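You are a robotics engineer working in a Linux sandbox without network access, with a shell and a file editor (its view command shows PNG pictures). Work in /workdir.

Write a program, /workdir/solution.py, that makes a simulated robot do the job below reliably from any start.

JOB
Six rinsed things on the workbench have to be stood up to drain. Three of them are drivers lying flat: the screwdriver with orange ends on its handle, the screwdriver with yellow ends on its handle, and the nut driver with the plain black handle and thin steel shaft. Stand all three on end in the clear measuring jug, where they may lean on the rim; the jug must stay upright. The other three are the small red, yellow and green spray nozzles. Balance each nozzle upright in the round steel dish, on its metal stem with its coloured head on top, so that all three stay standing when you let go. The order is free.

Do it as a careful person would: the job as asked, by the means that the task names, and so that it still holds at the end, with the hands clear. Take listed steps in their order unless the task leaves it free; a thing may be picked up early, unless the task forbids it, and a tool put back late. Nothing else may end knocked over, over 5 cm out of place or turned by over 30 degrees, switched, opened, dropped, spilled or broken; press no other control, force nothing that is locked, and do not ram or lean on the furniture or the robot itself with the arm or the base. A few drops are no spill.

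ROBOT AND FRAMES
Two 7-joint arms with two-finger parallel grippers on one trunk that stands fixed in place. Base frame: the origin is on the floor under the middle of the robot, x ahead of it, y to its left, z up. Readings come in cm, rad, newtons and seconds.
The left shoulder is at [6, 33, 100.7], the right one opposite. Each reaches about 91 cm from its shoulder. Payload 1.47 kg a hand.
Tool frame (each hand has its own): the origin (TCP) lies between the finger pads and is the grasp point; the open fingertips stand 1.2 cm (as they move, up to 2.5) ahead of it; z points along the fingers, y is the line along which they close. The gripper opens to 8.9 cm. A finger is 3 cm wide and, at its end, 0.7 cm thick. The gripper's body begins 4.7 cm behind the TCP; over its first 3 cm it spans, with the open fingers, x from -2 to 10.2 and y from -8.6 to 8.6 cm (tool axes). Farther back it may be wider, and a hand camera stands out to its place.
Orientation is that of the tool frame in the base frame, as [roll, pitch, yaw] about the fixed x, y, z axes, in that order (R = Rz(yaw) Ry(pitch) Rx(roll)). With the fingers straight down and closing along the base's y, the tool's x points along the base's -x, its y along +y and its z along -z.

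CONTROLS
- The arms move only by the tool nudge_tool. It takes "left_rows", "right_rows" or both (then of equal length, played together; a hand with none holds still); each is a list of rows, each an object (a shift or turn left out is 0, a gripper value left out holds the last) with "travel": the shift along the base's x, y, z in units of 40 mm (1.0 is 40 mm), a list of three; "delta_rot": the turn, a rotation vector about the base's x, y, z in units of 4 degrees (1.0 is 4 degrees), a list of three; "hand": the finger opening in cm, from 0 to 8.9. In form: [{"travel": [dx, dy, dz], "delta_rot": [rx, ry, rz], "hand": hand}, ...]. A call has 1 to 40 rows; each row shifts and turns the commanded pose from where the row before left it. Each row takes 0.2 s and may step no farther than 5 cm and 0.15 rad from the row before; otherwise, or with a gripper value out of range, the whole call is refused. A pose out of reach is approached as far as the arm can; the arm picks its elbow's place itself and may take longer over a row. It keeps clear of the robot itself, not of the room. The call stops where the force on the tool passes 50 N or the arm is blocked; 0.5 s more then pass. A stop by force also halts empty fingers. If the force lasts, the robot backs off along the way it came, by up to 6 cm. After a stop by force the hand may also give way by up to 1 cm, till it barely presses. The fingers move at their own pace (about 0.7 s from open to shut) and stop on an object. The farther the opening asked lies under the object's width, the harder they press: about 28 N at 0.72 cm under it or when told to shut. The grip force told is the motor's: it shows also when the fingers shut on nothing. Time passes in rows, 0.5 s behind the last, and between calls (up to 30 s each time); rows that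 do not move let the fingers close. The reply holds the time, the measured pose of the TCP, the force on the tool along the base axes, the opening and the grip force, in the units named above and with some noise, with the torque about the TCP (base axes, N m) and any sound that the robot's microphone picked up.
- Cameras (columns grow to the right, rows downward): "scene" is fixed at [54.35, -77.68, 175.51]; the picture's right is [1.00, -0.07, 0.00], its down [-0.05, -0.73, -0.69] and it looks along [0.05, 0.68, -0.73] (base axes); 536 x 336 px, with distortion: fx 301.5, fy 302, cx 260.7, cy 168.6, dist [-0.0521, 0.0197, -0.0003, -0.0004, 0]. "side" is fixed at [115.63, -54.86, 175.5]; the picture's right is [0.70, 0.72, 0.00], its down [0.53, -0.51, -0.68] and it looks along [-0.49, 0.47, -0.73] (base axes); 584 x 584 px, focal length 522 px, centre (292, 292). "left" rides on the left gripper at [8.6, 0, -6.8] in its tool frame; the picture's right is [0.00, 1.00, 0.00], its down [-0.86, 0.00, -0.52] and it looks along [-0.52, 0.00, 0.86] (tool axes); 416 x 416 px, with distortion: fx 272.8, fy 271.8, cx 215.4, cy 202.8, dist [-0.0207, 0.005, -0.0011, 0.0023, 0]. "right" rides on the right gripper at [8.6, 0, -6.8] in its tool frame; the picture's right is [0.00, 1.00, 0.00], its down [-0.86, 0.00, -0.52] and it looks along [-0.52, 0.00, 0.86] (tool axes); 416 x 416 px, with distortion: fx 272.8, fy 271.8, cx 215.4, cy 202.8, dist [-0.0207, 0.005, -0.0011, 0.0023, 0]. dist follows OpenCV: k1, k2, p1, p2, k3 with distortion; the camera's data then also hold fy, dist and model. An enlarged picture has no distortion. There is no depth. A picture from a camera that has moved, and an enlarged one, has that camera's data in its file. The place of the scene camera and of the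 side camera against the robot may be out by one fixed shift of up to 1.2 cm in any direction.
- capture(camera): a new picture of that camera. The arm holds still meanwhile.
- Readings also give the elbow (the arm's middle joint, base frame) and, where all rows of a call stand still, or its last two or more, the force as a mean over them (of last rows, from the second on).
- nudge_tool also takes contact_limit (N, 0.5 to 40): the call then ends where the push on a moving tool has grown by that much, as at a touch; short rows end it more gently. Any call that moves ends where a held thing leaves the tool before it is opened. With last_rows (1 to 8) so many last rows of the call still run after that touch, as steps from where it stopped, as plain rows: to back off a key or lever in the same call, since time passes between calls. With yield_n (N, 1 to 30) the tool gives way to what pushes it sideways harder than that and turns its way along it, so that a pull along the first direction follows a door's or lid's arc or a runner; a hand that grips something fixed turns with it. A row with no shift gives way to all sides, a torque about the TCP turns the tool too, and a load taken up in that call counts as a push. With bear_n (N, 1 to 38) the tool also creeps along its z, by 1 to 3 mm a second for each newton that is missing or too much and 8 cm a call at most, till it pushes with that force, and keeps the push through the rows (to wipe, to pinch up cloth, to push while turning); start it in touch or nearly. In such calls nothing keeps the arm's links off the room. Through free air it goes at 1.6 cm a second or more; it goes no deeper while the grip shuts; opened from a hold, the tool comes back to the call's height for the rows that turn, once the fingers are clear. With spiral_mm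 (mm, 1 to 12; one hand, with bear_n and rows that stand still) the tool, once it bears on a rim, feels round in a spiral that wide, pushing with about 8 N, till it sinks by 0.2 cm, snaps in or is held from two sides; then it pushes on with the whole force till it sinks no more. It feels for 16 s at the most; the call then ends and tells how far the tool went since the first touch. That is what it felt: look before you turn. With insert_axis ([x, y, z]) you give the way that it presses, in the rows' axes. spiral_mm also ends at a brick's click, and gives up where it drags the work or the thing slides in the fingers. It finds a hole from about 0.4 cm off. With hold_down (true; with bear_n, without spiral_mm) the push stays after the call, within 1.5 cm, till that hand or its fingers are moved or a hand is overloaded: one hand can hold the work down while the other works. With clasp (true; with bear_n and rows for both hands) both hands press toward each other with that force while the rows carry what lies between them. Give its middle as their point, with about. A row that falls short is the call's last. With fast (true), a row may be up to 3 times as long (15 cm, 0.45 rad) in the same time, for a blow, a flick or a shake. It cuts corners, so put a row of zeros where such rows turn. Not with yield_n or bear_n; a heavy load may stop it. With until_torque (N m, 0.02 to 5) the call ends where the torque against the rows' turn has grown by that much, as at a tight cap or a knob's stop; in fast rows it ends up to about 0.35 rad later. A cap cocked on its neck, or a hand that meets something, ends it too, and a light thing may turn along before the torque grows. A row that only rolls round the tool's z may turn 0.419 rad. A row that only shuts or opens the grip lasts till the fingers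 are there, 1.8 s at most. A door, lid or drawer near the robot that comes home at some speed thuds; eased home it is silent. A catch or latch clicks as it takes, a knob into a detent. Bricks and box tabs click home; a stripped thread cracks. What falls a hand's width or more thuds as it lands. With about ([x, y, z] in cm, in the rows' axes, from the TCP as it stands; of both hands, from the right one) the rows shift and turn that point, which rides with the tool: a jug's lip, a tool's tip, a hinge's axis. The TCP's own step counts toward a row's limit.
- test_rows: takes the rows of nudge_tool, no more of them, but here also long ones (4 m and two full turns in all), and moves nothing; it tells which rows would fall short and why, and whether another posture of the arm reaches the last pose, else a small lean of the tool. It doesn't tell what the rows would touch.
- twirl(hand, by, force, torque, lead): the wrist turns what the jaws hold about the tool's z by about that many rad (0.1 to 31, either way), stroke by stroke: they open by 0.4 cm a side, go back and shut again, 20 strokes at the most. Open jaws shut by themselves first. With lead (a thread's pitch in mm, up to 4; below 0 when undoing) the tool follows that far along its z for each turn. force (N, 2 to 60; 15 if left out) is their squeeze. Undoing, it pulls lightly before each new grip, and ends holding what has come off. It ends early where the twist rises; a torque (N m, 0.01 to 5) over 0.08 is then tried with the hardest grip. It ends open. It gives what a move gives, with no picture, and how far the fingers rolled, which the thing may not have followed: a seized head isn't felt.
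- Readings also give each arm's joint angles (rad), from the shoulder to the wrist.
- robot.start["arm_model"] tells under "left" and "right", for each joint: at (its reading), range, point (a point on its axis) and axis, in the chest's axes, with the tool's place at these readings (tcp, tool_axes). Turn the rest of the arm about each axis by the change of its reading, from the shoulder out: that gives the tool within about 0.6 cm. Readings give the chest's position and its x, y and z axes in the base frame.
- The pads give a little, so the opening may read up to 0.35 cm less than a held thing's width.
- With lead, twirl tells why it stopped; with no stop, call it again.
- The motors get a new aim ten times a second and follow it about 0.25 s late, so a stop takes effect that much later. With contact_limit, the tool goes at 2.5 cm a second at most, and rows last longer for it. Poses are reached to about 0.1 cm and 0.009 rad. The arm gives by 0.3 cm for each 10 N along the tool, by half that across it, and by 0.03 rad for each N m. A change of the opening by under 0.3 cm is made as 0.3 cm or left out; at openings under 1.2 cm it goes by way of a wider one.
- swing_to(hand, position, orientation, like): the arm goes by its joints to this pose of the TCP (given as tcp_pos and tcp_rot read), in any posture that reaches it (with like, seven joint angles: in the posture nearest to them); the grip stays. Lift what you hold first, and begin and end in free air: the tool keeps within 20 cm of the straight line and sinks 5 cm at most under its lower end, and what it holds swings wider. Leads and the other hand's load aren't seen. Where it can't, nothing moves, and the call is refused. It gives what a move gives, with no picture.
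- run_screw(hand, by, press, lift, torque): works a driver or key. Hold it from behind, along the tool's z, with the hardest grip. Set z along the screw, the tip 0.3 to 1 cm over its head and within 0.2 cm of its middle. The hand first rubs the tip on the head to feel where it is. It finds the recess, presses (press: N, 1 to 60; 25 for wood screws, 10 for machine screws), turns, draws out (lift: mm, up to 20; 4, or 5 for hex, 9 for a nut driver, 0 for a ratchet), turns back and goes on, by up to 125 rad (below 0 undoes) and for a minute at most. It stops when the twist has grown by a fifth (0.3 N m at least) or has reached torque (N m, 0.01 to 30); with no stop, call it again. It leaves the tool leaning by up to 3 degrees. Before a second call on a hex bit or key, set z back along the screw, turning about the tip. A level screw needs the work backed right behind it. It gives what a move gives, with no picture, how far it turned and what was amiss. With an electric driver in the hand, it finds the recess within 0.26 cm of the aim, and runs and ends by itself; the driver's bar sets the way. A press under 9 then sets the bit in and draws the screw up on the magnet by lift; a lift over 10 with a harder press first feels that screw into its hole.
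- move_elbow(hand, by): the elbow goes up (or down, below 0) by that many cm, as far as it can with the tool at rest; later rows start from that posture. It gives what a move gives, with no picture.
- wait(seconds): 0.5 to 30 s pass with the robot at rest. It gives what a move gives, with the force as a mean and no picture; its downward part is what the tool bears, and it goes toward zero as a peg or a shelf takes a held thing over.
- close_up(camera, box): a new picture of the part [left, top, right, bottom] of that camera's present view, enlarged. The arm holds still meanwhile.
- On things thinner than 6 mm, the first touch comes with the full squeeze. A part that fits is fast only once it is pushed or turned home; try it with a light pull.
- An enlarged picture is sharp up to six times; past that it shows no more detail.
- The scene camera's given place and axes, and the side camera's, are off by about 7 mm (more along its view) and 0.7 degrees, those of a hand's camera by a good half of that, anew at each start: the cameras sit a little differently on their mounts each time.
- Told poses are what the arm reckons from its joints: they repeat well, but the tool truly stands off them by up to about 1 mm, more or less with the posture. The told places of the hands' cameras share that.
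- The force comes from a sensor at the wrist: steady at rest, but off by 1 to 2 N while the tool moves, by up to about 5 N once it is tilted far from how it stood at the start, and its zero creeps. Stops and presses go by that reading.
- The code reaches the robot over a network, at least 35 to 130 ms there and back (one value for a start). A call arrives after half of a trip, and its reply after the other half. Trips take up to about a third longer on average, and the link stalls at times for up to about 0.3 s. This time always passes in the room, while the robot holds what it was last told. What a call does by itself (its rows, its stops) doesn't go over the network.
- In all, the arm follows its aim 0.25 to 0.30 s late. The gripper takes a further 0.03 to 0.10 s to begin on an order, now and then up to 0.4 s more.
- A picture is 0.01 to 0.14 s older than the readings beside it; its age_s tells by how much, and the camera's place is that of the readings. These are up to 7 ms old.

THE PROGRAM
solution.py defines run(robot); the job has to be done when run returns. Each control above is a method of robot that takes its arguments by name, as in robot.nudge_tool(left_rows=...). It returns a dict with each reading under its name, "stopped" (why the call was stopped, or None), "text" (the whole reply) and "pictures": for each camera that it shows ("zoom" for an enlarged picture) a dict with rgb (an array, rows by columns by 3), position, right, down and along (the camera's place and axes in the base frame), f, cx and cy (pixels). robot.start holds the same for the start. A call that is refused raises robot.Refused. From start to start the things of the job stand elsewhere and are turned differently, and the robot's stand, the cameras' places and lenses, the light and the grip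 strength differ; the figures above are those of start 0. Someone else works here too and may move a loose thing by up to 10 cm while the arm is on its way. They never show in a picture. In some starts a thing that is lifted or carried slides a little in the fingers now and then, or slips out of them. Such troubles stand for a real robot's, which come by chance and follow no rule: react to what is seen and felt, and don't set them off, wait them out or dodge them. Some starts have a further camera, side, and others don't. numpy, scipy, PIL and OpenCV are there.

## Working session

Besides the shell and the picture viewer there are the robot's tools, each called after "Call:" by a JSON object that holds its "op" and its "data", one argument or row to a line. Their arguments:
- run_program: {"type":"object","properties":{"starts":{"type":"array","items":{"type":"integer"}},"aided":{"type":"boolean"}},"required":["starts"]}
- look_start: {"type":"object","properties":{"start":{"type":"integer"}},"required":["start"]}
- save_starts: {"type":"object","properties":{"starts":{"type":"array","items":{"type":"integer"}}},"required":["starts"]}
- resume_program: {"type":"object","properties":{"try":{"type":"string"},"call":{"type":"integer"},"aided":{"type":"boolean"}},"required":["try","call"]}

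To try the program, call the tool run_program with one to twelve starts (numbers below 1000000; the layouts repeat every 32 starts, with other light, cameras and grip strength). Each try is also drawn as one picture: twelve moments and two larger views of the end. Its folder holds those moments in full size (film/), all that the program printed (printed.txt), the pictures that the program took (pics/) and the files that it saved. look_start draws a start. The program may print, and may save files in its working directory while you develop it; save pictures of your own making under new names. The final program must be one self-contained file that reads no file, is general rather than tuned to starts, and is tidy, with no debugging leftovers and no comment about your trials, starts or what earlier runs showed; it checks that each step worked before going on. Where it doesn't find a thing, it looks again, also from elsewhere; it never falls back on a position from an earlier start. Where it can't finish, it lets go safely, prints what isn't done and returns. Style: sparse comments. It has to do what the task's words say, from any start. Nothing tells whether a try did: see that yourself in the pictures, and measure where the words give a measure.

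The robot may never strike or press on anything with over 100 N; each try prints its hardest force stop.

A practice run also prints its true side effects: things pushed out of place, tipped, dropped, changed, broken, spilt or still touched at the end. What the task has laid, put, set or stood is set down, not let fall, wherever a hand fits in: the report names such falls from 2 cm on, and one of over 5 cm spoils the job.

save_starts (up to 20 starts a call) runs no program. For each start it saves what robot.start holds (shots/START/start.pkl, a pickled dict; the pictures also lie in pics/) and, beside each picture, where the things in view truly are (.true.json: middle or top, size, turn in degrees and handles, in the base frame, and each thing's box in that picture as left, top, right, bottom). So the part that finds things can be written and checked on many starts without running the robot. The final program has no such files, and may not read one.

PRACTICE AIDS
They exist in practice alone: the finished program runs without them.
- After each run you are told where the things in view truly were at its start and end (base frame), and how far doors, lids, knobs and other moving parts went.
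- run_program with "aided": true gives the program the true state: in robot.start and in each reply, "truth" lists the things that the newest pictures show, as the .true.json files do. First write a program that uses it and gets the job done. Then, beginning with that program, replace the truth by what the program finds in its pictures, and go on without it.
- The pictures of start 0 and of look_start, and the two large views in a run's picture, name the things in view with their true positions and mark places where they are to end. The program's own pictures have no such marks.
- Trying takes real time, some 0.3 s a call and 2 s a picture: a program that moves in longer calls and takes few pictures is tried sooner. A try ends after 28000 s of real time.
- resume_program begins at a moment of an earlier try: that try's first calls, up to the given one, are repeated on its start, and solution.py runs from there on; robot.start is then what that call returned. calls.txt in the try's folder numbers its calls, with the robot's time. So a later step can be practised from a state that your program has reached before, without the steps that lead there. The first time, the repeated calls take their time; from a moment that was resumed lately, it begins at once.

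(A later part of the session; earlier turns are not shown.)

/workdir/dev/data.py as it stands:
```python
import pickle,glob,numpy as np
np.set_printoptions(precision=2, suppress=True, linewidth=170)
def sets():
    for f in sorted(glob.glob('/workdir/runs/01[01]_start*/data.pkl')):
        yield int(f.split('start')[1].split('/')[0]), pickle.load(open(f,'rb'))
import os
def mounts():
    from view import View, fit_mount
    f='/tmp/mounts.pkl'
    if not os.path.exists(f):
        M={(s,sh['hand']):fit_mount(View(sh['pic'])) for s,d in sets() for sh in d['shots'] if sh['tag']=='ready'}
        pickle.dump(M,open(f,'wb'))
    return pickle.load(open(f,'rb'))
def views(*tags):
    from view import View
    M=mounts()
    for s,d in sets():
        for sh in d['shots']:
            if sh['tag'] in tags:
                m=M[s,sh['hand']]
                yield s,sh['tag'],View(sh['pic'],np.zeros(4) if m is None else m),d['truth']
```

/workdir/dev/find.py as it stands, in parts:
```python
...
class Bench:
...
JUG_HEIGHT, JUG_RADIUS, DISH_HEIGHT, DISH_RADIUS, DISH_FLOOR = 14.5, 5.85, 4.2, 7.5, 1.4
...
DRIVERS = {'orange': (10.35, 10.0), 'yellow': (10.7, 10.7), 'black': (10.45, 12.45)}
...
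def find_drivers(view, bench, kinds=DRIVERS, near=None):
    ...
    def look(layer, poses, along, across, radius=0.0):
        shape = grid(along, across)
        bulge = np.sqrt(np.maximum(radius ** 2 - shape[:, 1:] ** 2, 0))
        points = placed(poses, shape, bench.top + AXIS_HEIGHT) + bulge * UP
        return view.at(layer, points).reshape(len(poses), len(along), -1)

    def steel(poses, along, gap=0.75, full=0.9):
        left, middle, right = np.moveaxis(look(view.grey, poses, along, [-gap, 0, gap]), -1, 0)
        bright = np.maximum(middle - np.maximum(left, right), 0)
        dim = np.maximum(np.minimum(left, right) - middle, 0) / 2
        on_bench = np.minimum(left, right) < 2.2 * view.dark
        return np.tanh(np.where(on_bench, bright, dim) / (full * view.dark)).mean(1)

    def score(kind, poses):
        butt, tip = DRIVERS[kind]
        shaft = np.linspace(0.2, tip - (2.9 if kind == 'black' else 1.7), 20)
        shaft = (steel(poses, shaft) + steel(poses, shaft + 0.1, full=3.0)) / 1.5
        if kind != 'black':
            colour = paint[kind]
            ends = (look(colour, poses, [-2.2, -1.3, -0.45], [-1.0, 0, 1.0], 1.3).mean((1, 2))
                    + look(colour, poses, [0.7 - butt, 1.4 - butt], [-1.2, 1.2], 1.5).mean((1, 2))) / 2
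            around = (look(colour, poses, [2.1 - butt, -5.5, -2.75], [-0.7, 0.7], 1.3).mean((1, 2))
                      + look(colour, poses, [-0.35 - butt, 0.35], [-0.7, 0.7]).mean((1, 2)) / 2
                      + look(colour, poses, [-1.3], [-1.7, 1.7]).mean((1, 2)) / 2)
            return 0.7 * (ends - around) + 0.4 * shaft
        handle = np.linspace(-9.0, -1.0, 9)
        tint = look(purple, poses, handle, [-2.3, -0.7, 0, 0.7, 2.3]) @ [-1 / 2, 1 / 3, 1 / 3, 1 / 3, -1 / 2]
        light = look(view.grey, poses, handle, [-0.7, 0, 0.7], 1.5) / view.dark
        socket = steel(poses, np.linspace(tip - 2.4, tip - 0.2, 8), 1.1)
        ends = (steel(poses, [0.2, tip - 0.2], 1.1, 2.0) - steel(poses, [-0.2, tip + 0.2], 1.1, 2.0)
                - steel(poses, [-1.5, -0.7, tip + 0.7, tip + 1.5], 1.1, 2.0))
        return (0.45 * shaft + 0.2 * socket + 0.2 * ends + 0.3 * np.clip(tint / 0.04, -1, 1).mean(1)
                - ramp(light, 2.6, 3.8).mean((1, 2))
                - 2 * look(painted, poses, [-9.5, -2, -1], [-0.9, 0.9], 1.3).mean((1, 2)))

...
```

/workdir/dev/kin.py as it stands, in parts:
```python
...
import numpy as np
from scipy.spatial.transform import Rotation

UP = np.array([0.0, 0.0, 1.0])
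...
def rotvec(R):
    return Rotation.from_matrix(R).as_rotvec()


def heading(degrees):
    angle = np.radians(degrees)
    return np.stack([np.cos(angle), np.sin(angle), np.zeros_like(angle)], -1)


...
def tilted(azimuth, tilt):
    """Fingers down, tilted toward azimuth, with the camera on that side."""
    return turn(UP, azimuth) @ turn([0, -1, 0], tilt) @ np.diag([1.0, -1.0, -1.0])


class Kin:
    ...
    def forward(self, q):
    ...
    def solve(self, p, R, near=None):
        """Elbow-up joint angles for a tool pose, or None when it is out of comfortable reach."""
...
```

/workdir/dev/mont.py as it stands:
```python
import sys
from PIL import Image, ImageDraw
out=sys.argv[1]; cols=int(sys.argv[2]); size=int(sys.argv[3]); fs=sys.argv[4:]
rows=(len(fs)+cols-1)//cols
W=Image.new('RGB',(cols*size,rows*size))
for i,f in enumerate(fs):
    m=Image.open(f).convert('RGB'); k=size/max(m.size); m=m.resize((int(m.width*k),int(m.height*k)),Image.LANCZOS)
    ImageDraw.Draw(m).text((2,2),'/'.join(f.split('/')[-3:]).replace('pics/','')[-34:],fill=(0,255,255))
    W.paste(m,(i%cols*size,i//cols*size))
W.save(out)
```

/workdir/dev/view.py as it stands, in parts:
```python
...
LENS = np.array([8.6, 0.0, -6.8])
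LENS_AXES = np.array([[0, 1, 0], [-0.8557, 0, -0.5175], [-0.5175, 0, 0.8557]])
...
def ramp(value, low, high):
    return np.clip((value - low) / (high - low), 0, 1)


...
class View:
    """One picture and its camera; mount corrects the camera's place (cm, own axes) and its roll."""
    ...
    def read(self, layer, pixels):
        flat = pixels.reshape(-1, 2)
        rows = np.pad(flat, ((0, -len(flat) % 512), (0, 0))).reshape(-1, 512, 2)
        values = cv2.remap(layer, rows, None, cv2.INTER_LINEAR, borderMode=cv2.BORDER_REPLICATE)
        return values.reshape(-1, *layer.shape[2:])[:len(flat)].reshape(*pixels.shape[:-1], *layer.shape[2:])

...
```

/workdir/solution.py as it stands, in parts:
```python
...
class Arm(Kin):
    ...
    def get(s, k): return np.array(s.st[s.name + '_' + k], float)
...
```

View /workdir/m.png

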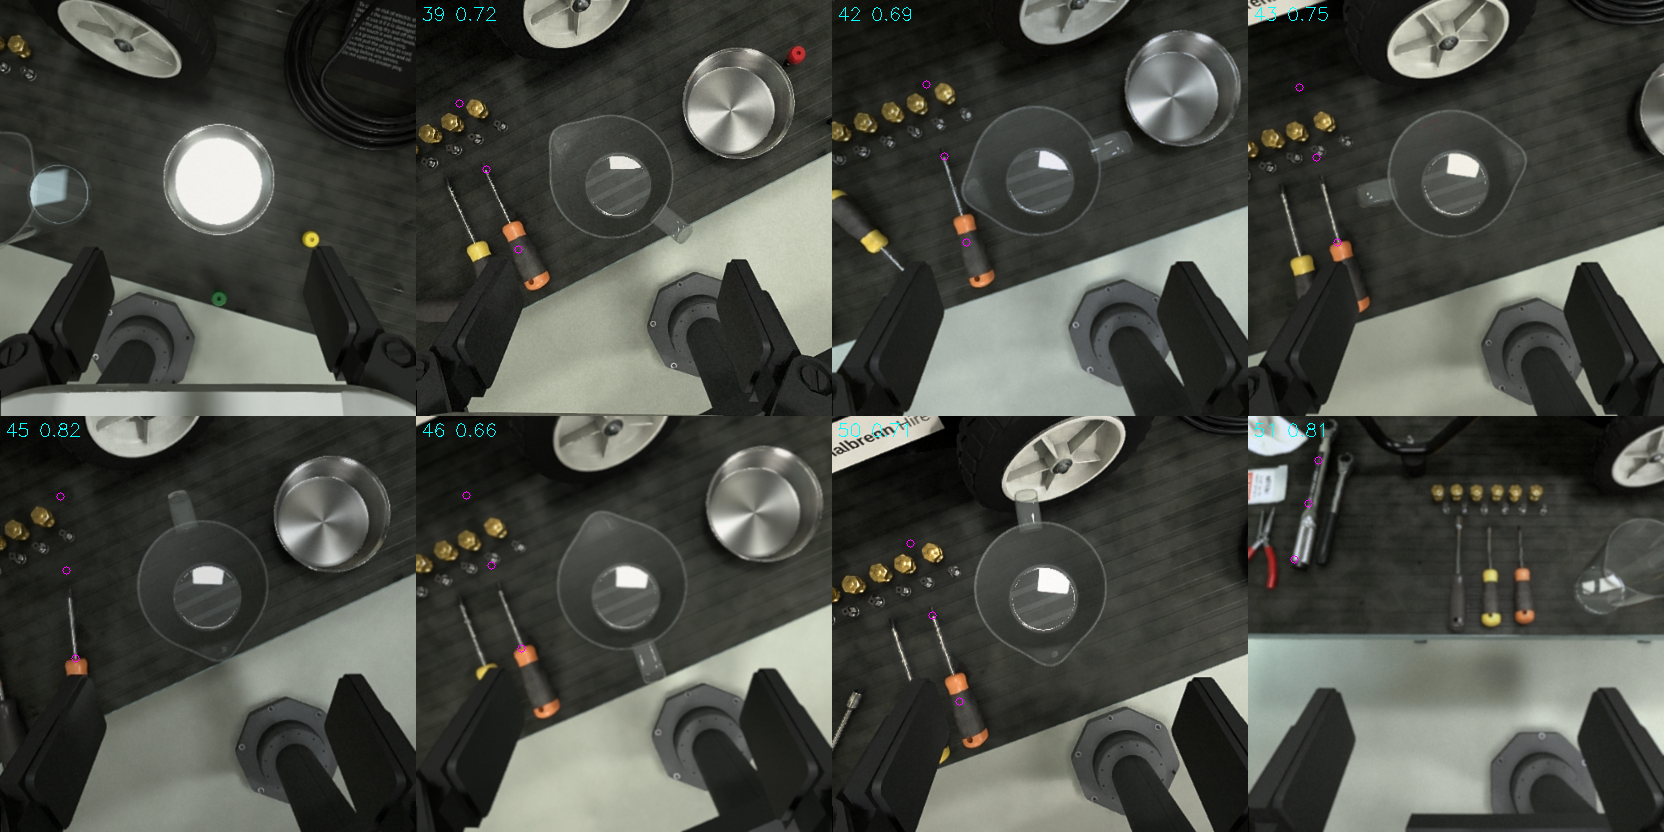

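```bash
cd /workdir; python - <<'E'
s=open('dev/find.py').read()
s=s.replace("""                - ramp(light, 2.6, 3.8).mean((1, 2))
                - 2 * look(painted, poses, [-9.5, -2, -1], [-0.9, 0.9], 1.3).mean((1, 2)))""","""                - ramp(light, 2.6, 3.8).mean((1, 2)) - ramp(steel(poses, handle, 1.1, 2.0), 0.25, 1.25)
                - 2 * look(painted, poses, [-9.5, -2, -1, tip - 1.5, tip + 0.8], [-0.9, 0.9], 1.3).mean((1, 2)))""")
open('dev/find.py','w').write(s)
E
python /tmp/a.py drv | grep -A1 "^('black"; python - <<'E'
import sys; sys.path.insert(0,'/workdir/dev')
from data import *; from kin import *
for s,d in sets():
    if s==34:
        for t in d['truth']: c=np.array(t['centre']); print(t['name'],c,t['yaw'],round(c@heading(-45)-58,1),round(c@heading(45),1))
E
python dev/mont.py m.png 5 380 $(ls runs/008_start5/pics/*_right.png | sed -n '2,11p') $(ls runs/008_start5/pics/*_left.png | sed -n '2,4p') $(ls runs/009_start6/pics/*_right.png | sed -n '2,8p')
```

```text
('black', 'drivers') vis 17 ok 17 q [0.95 0.98 1.02] bias [-0.05 -0.02 -0.51] sd [0.24 0.21 1.26] falsemax [] []
('black', 'driversZ') vis 11 ok 10 q [0.98 1.   1.04] bias [-0.    0.01  0.02] sd [0.26 0.18 1.11] falsemax [1.03] [[34.  1.]]
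    miss [34.    1.    1.03 -1.23 -0.35  2.17]
('black', 'jug') vis 0 ok 0 q  bias  sd  falsemax [0.63 0.66 0.71] [[34.   0.3]]
('black', 'nozzles') vis 0 ok 0 q  bias  sd  falsemax [0.31 0.32 0.38] [[43.  0.]]
('black', 'ready') vis 20 ok 18 q [0.78 0.82 1.02] bias [ 0.23 -0.05 -0.45] sd [0.21 0.26 1.14] falsemax [0.62 0.79 0.81] [[51.  1.]]
    miss [34.    1.    0.79 -2.87 -0.07  2.22]
cross screwdriver [ 70.  -29.   87.5] -45.0 12.0 29.0
measuring jug [ 62.  -41.1  93.2] 52.0 14.9 14.8
flat screwdriver [ 74.3 -24.7  87.5] -45.0 12.0 35.1
nut driver [83.2 -8.  87.5] 52.0 6.5 53.2
spray nozzle [ 24.2 -76.1  87.5] 58.0 12.9 -36.7
steel parts dish [ 47.7 -58.5  88.1] -21.0 17.1 -7.6
spray nozzle [ 15.1 -78.1  87.5] 158.0 7.9 -44.5
spray nozzle [ 28.9 -55.1  87.5] -109.0 1.4 -18.5
```

View /workdir/m.png

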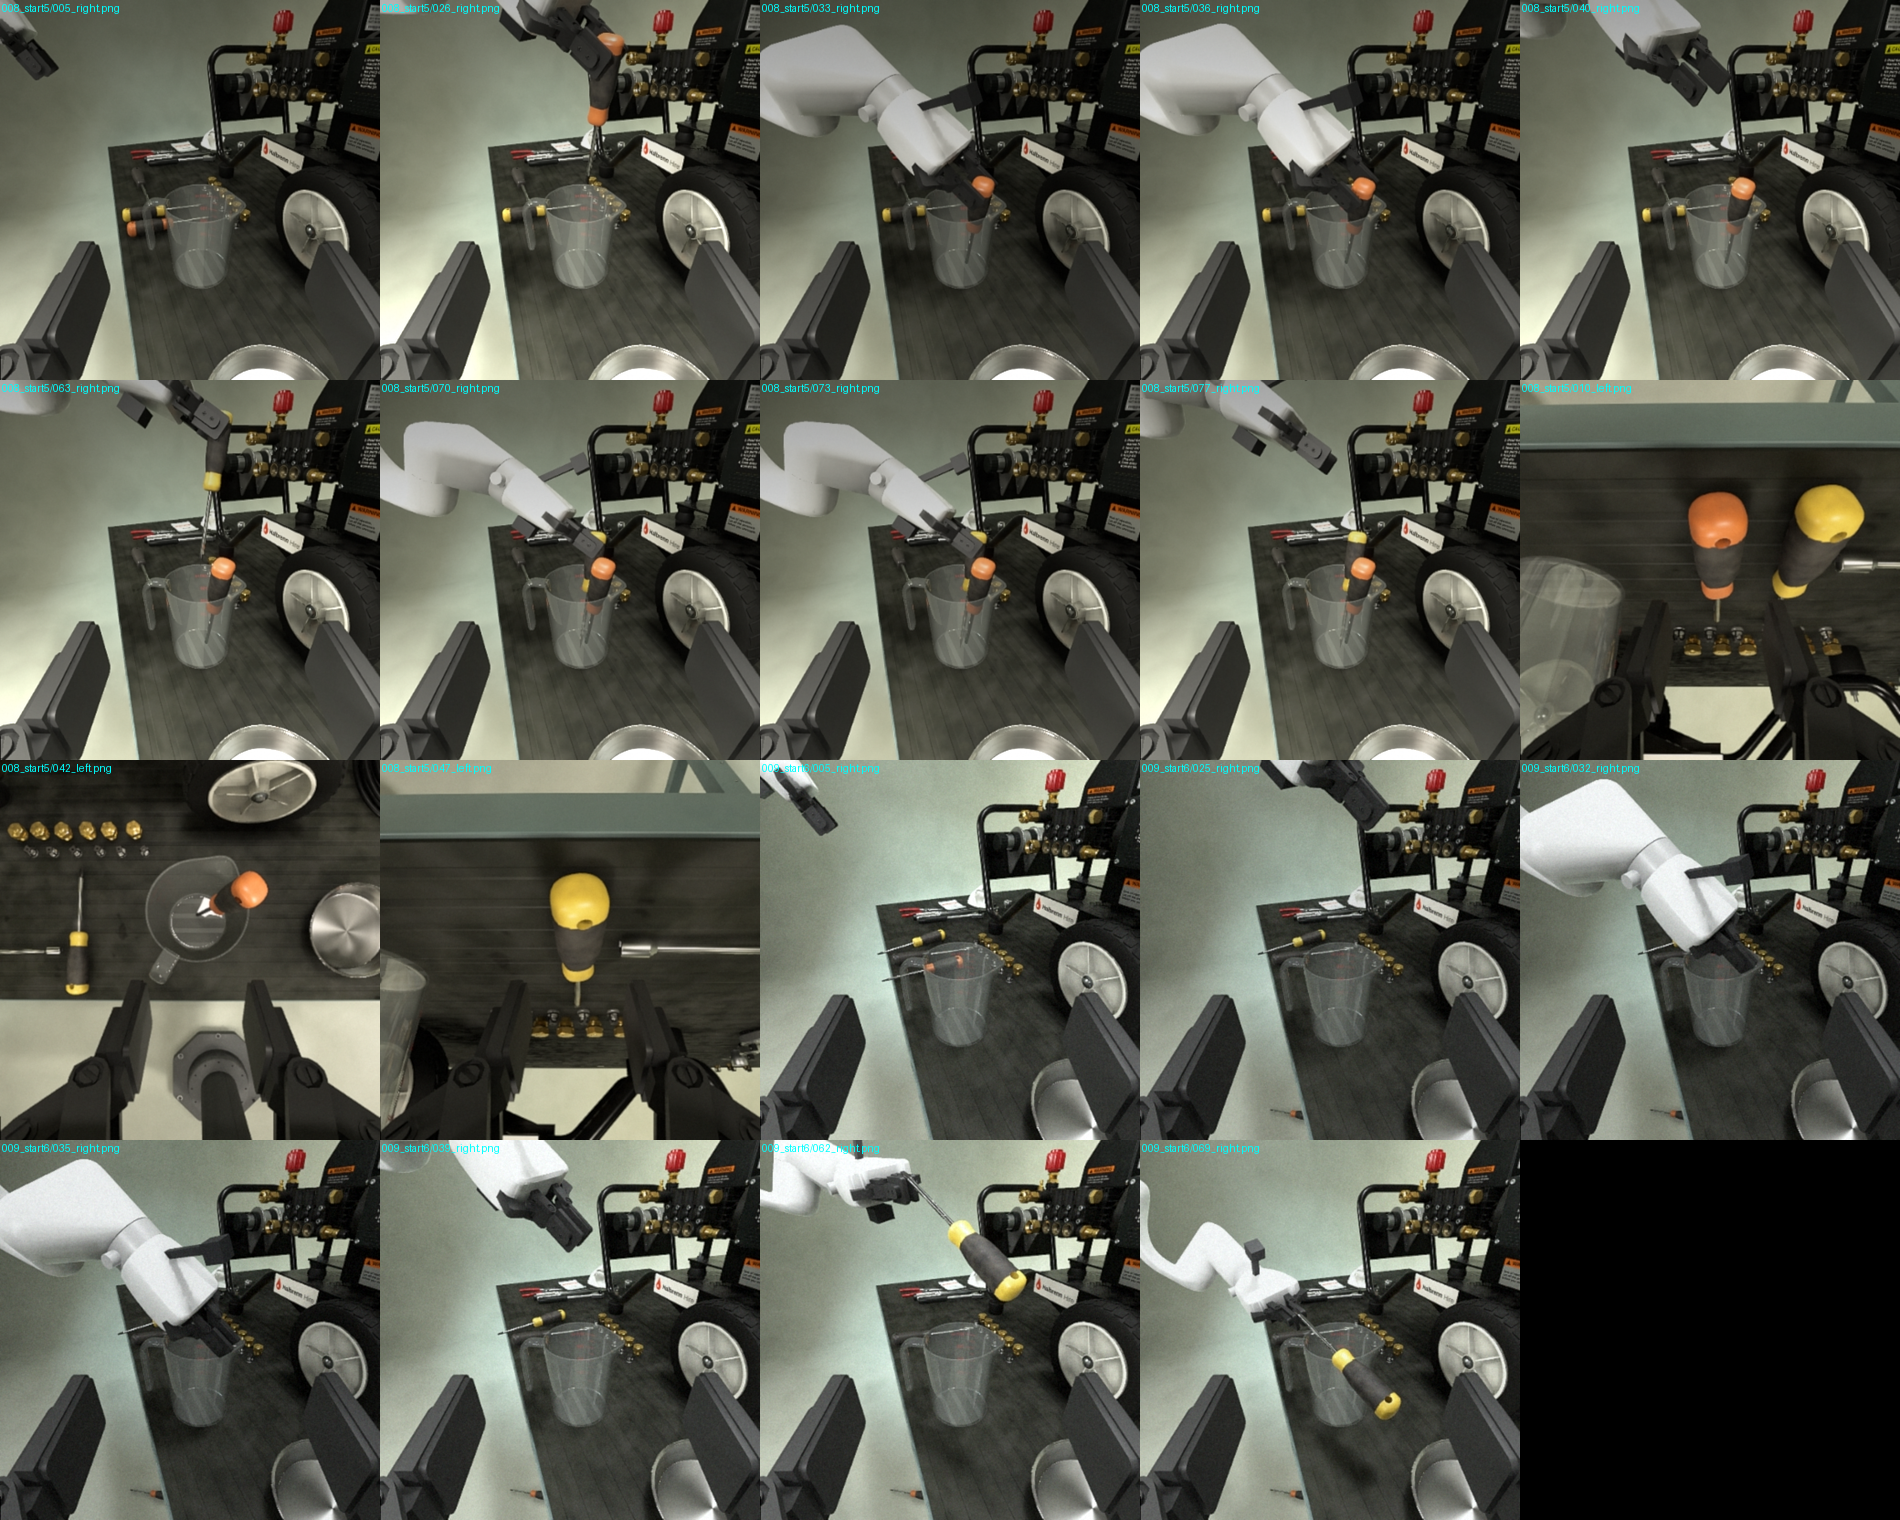

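```bash
cd /workdir; cat > dev/scene.py <<'E'
from find import *
# ---
def finger_reach(opening):
    return np.sqrt(5.5 ** 2 - (opening / 2 - 0.9) ** 2) - 2.99


def hand_balls(opening):
    """Balls (x, y, z, radius) that outline the hand and wrist in the tool frame."""
    tip, half = finger_reach(opening), opening / 2
    profile = [(0, 0), (0.75, 0), (0, 1.2), (1.4, 1.3), (0, 2.5), (1.4, 2.5), (1.4, 3.8)]
    balls = [(x, half + y, tip - back, 0) for x in (-1.5, -0.5, 0.5, 1.5) for y, back in profile]
    balls += [(0, *at, 1.5) for at in np.linspace((half + 0.6, tip - 4.4), (4.3 + 0.34 * opening, -5), 4)]
    balls += [(0, y, z, radius) for z, radius in ((-6.4, 2.4), (-9, 3.0), (-12, 3.5), (-15, 3.9)) for y in (0, 3)]
    balls += [(x, 0, z, 1.9) for x, z in ((9.4, -7.8), (9.2, -9.2), (7, -10.5), (4.5, -12), (-4.2, -9), (-4.2, -11))]
    balls += [(0, 0, -19, 4.5), (0, 0, -24.7, 5.0), (-7.6, 0, -24.7, 5.0)]
    balls = np.array(balls, float)
    return np.r_[balls, balls[balls[:, 1] > 0] * [1, -1, 1, 1]]


def handle_radius(behind_neck):
    return np.interp(behind_neck, [0, 3, 6, 9], [1.3, 1.25, 1.6, 1.7])


def driver_balls(kind, neck, axis):
    butt, tip = DRIVERS[kind]
    back, ahead = np.linspace(1.0, butt - 1.4, 7), np.linspace(0.5, tip - 0.4, 14)
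    radii = np.r_[handle_radius(back), np.where((kind == 'black') & (ahead > 9.5), 0.6, 0.35)]
    return np.c_[neck + np.r_[-back, ahead][:, None] * axis, radii]


def nozzle_balls(head, axis):
    return np.c_[head - np.array([[0], [1.2], [2.0]]) * axis, [1.2, 0.55, 0.45]]


def carried(balls, p, R):
    """Tool-frame balls in the base frame, for one pose or an array of poses."""
    centres = balls[:, :3] @ np.swapaxes(R, -1, -2) + np.asarray(p)[..., None, :]
    return np.concatenate([centres, np.broadcast_to(balls[:, 3:], centres[..., :1].shape)], -1)


class Scene:
    """What is known of the bench: drivers as (neck, axis to the tip), nozzles as (head, axis to the top)."""

    def __init__(self, bench):
        self.bench, self.jug, self.dish, self.things = bench, None, None, {}

    def balls(self, name):
        return driver_balls(name, *self.things[name]) if name in DRIVERS else nozzle_balls(*self.things[name])

    def things_gap(self, balls, skip=()):
        others = [self.balls(name) for name in self.things if name not in skip]
        if not others:
            return np.full(balls.shape[:-2], 50.0)
        others = np.concatenate(others)
        gaps = cdist(balls[..., :3].reshape(-1, 3), others[:, :3]) - others[:, 3]
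        return (gaps.min(1).reshape(balls.shape[:-1]) - balls[..., 3]).min(-1)

    def gap(self, balls, skip=()):
        """The least clearance of the balls; the flat tops of bench and dish count fourfold."""
        points, radii = balls[..., :3], balls[..., 3]
        height, depth = points[..., 2] - self.bench.top, self.bench.depth(points)
        gaps = [np.maximum(4 * (height - radii), -depth - radii), WASHER_DEPTH - depth - radii,
                np.maximum(PARTS_DEPTH - depth, height - PARTS_HEIGHT) - radii]
        if self.jug is not None and 'jug' not in skip:
            handle = heading(self.jug[2])[:2]
            for offset, radius in ((0, 6.1), (-5.5, 1.8), (7.3, 1.3), (9.0, 1.3)):
                out = np.linalg.norm(points[..., :2] - self.jug[:2] - offset * handle, axis=-1) - radius
                up = height - JUG_HEIGHT + 0.7 * (offset > 0)
                gaps.append(np.hypot(np.maximum(out, 0), np.maximum(up, 0)) + np.minimum(np.maximum(out, up), 0) - radii)
        if self.dish is not None:
            out = np.linalg.norm(points[..., :2] - self.dish, axis=-1)
            wall = np.abs(out - np.interp(height, [DISH_FLOOR, DISH_HEIGHT], [6.5, 7.2])) - 0.35
            gaps.append(np.hypot(np.maximum(wall, 0), np.maximum(height - DISH_HEIGHT, 0)) - radii)
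            gaps.append(np.where(out < 6.5, 4 * (height - DISH_FLOOR - radii), 50))
        return np.minimum(np.min(gaps, 0).min(-1), self.things_gap(balls, skip))
E
python - <<'E'
s=open('/workdir/dev/kin.py').read()
s=s.replace("from scipy.spatial.transform","from scipy.spatial.distance import cdist\nfrom scipy.spatial.transform")
open('/workdir/dev/kin.py','w').write(s)
s=open('/workdir/dev/find.py').read()
s=s.replace("# ---\n","# ---\n# The washer and its loose parts stand this far behind the bench's front edge.\nWASHER_DEPTH, PARTS_DEPTH, PARTS_HEIGHT = 29.0, 25.0, 3.5\n\n\n")
open('/workdir/dev/find.py','w').write(s)
E
cat > dev/arm.py <<'E'
from scene import *
# ---
class Trouble(Exception):
    """A step did not go as planned."""


class Arm(Kin):
    def __init__(self, robot, name, readings):
        super().__init__(robot.start, name)
        self.robot, self.name, self.readings = robot, name, readings
        self.side = 1 if name == 'left' else -1
        self.mount, self.opening = np.zeros(4), OPEN
        self.load = None

    def reading(self, key):
        return np.array(self.readings[f'{self.name}_{key}'], float)

    def pose(self):
        return self.reading('tcp_pos'), Rotation.from_euler('xyz', self.reading('tcp_rot')).as_matrix()

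    def call(self, control, **arguments):
        reply = getattr(self.robot, control)(**arguments)
        self.readings.update(reply)
        trace(self, control, arguments, reply)  # dev
        if self.load is not None and self.reading('grip_width') < 0.7 * self.opening:
            self.load = None
            raise Trouble('it slipped out of the fingers')
        return reply['stopped']

    def rest(self, seconds=0.5):
        self.call('wait', seconds=seconds)

    def grip(self, opening):
        self.load = None
        self.call('nudge_tool', **{f'{self.name}_rows': [{'hand': float(opening)}]})
        self.opening = float(self.reading('grip_width'))

    def line(self, p, R=None, step=2.0, touch=None):
        """Moves the tool straight; True if it got there without a stop."""
        at, now = self.pose()
        shift, spin = p - at, np.zeros(3) if R is None else rotvec(R @ now.T)
        count = int(np.ceil(max(np.linalg.norm(shift) / step, np.linalg.norm(spin) / 0.1, 1e-3)))
        row = {'travel': list(shift / count / 4), 'delta_rot': list(np.degrees(spin) / count / 4)}
        limit = {} if touch is None else {'contact_limit': touch}
        for done in range(0, count, 40):
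            if self.call('nudge_tool', **{f'{self.name}_rows': [row] * min(40, count - done)}, **limit):
                return False
        return np.linalg.norm(self.pose()[0] - p) < 0.8

    def swing(self, goal, stride=1.6):
        """Goes straight in joint space, in pieces short enough to keep to that path."""
        start = self.reading('joint angles')
        count = int(np.ceil(np.abs(goal - start).max() / stride + 1e-6))
        for q in np.linspace(start, goal, count + 1)[1:]:
            p, R = self.forward(q)[:2]
            try:
                stopped = self.call('swing_to', hand=self.name, position=list(p), like=list(q),
                                    orientation=list(Rotation.from_matrix(R).as_euler('xyz')))
            except self.robot.Refused as refusal:
                note('refused', stride, refusal)  # dev
                if stride > 0.5:
                    return self.swing(goal, stride / 2)
                stopped = not self.line(p, R)
            if stopped:
                raise Trouble('the arm was stopped on its way')

    def balls(self):
        hand = hand_balls(self.opening)
        return hand if self.load is None else np.r_[hand, self.load]

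    def travel(self, scene, goal, skip=()):
        """Goes to the joint angles by the clearest of a few routes, keeping a load over the bench."""
        start, balls = self.reading('joint angles'), self.balls()

        def rate(a, b):
            poses = [self.forward(q) for q in np.linspace(a, b, int(np.abs(b - a).max() / 0.06) + 2)]
            p, R = np.array([pose[0] for pose in poses]), np.array([pose[1] for pose in poses])
            gaps = scene.gap(carried(balls, p, R), skip)
            cost = 0.3 + np.abs(b - a).max() + np.sum(ramp(gaps, 5, -5) ** 2) + 100 * (gaps.min() < least)
            return cost + (self.load is not None) * 0.2 * ramp(scene.bench.depth(p), 7, -3).sum()

        def raised(q):
            p, R = self.forward(q)[:2]
            inward = np.clip(12 - scene.bench.depth(p), -6, 6 * (self.load is not None)) * scene.bench.inward
            options = [self.solve(p + rise * UP + pull * inward, R, q) for rise in (6, 13, 22) for pull in (0, 1)]
            return [option for option in options if option is not None]

        least = min(1.0, *(scene.gap(carried(balls, *self.forward(q)[:2]), skip) - 0.3 for q in (start, goal)))
        best = rate(start, goal), [goal]
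        if best[0] > 0.8 + np.abs(goal - start).max():
            outs = [(rate(start, q), [q]) for q in raised(start) + [self.home()]] + [(0, [])]
            ins = [(rate(q, goal), [q]) for q in raised(goal)] + [(0, [])]
            for (first, out), (last, into) in itertools.product(outs, ins):
                a, b = (out or [start])[0], (into or [goal])[0]
                if first + last + np.abs(b - a).max() < best[0]:
                    best = min(best, (first + last + rate(a, b), out + into + [goal]), key=lambda route: route[0])
        note('route', len(best[1]), round(best[0], 1))  # dev
        if best[0] >= 100:
            raise Trouble('no clear way there')
        for q in best[1]:
            self.swing(q, 1.6 if self.load is None else 0.8)

    def home(self):
        return self.solve(np.array([40.0, 37 * self.side, 127]), tilted(0, 45))

    def look(self, point=None, radius=None):
        """A picture from the hand, enlarged to that radius around the point if one is given."""
        self.rest()
        if point is not None:
            p, R = self.pose()
            local = LENS_AXES @ (R.T @ (point - p) - LENS)
            lens = self.robot.start['pictures'][self.name]
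            size = np.array(lens['rgb'].shape[1::-1])
            half = min(lens['f'] * radius / local[2], size.min() / 2)
            middle = np.clip(lens['f'] * local[:2] / local[2] + [lens['cx'], lens['cy']], half, size - half)
            if half < 0.42 * size.min():
                box = [int(edge) for edge in np.r_[middle - half, middle + half].round()]
                reply = self.robot.close_up(camera=self.name, box=box)
                keep(self, reply['pictures']['zoom'], reply)  # dev
                return View(reply['pictures']['zoom'], self.mount)
        reply = self.robot.capture(camera=self.name)
        keep(self, reply['pictures'][self.name], reply)  # dev
        return View(reply['pictures'][self.name], self.mount)


OPEN = 8.9
E
cat > dev/devlog.py <<'E'
import pickle
np.set_printoptions(precision=2, suppress=True, linewidth=200)
DEV = dict(t=0, n=0, seen={}, pics=[], tag='')
def note(*a):
    open('log.txt', 'a').write('%6.1f #%d ' % (DEV['t'], DEV['n']) + ' '.join(str(round(x, 2) if isinstance(x, float) else x) for x in a) + '\n')
def truth_log(arm, reply):
    p, R = arm.pose()
    for t in reply.get('truth') or []:
        if not any(w in t['name'] for w in ('driver', 'jug', 'dish', 'nozzle')): continue
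        c = np.array(t['centre'])
        if arm.load is not None and np.linalg.norm(c - p) < (14 if len(arm.load) > 5 else 4) and ('driver' if len(arm.load) > 5 else 'nozzle') in t['name']:
            note('   HELD', t['name'], R.T @ (c - p), 'tilt', t['tilt']); continue
        key = (t['name'], tuple(c))
        if key not in DEV['seen']:
            DEV['seen'][key] = 1; note('   TRUE', t['name'], c, t['yaw'], t['tilt'])
def trace(arm, control, arguments, reply):
    DEV['t'] = reply['time']; DEV['n'] += 1
    if control != 'wait' or arm.load is not None:
        note(' ', arm.name[0], control[:5], arm.reading('tcp_pos'), 'w', arm.reading('grip_width'), 'F', arm.reading('contact_force'), 'T', np.round(100 * arm.reading('torque'), 1), reply['stopped'] or '', [l for l in reply['text'].split('\n') if 'sound' in l or 'heard' in l] or '')
    truth_log(arm, reply)
def keep(arm, picture, reply):
    DEV['n'] += 1
    DEV['pics'].append(dict(n=DEV['n'], tag=DEV['tag'], hand=arm.name, pic=picture, mount=arm.mount, pose=arm.pose(), w=arm.opening, truth=reply.get('truth')))
    truth_log(arm, reply)
def tag(*a):
    DEV['tag'] = ' '.join(map(str, a)); note('==', *a)
def dump():
    pickle.dump(DEV['pics'], open('views.pkl', 'wb'))
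E
cat > dev/build.py <<'E'
import re, sys
parts = []
for m in ['kin', 'view', 'find', 'scene', 'arm', 'job']:
    s = open(f'/workdir/dev/{m}.py').read()
    parts.append((s.split('# ---\n', 1)[1] if m != 'kin' else s).strip('\n'))
src = '\n\n\n'.join(parts) + '\n'
if 'final' in sys.argv:
    src = ''.join(l for l in src.splitlines(True) if not l.rstrip().endswith('# dev'))
else:
    src += '\n\n' + open('/workdir/dev/devlog.py').read()
    for extra in sys.argv[1:]: src += '\n\n' + open(extra).read()
open('/workdir/solution.py', 'w').write(src)
compile(src, 'solution.py', 'exec'); print(len(src.splitlines()), 'lines')
E
sed -i '1i import itertools\n' dev/kin.py; head -8 dev/kin.py
```

```text
import itertools

import cv2
import numpy as np
from scipy.spatial.distance import cdist
from scipy.spatial.transform import Rotation

UP = np.array([0.0, 0.0, 1.0])
```

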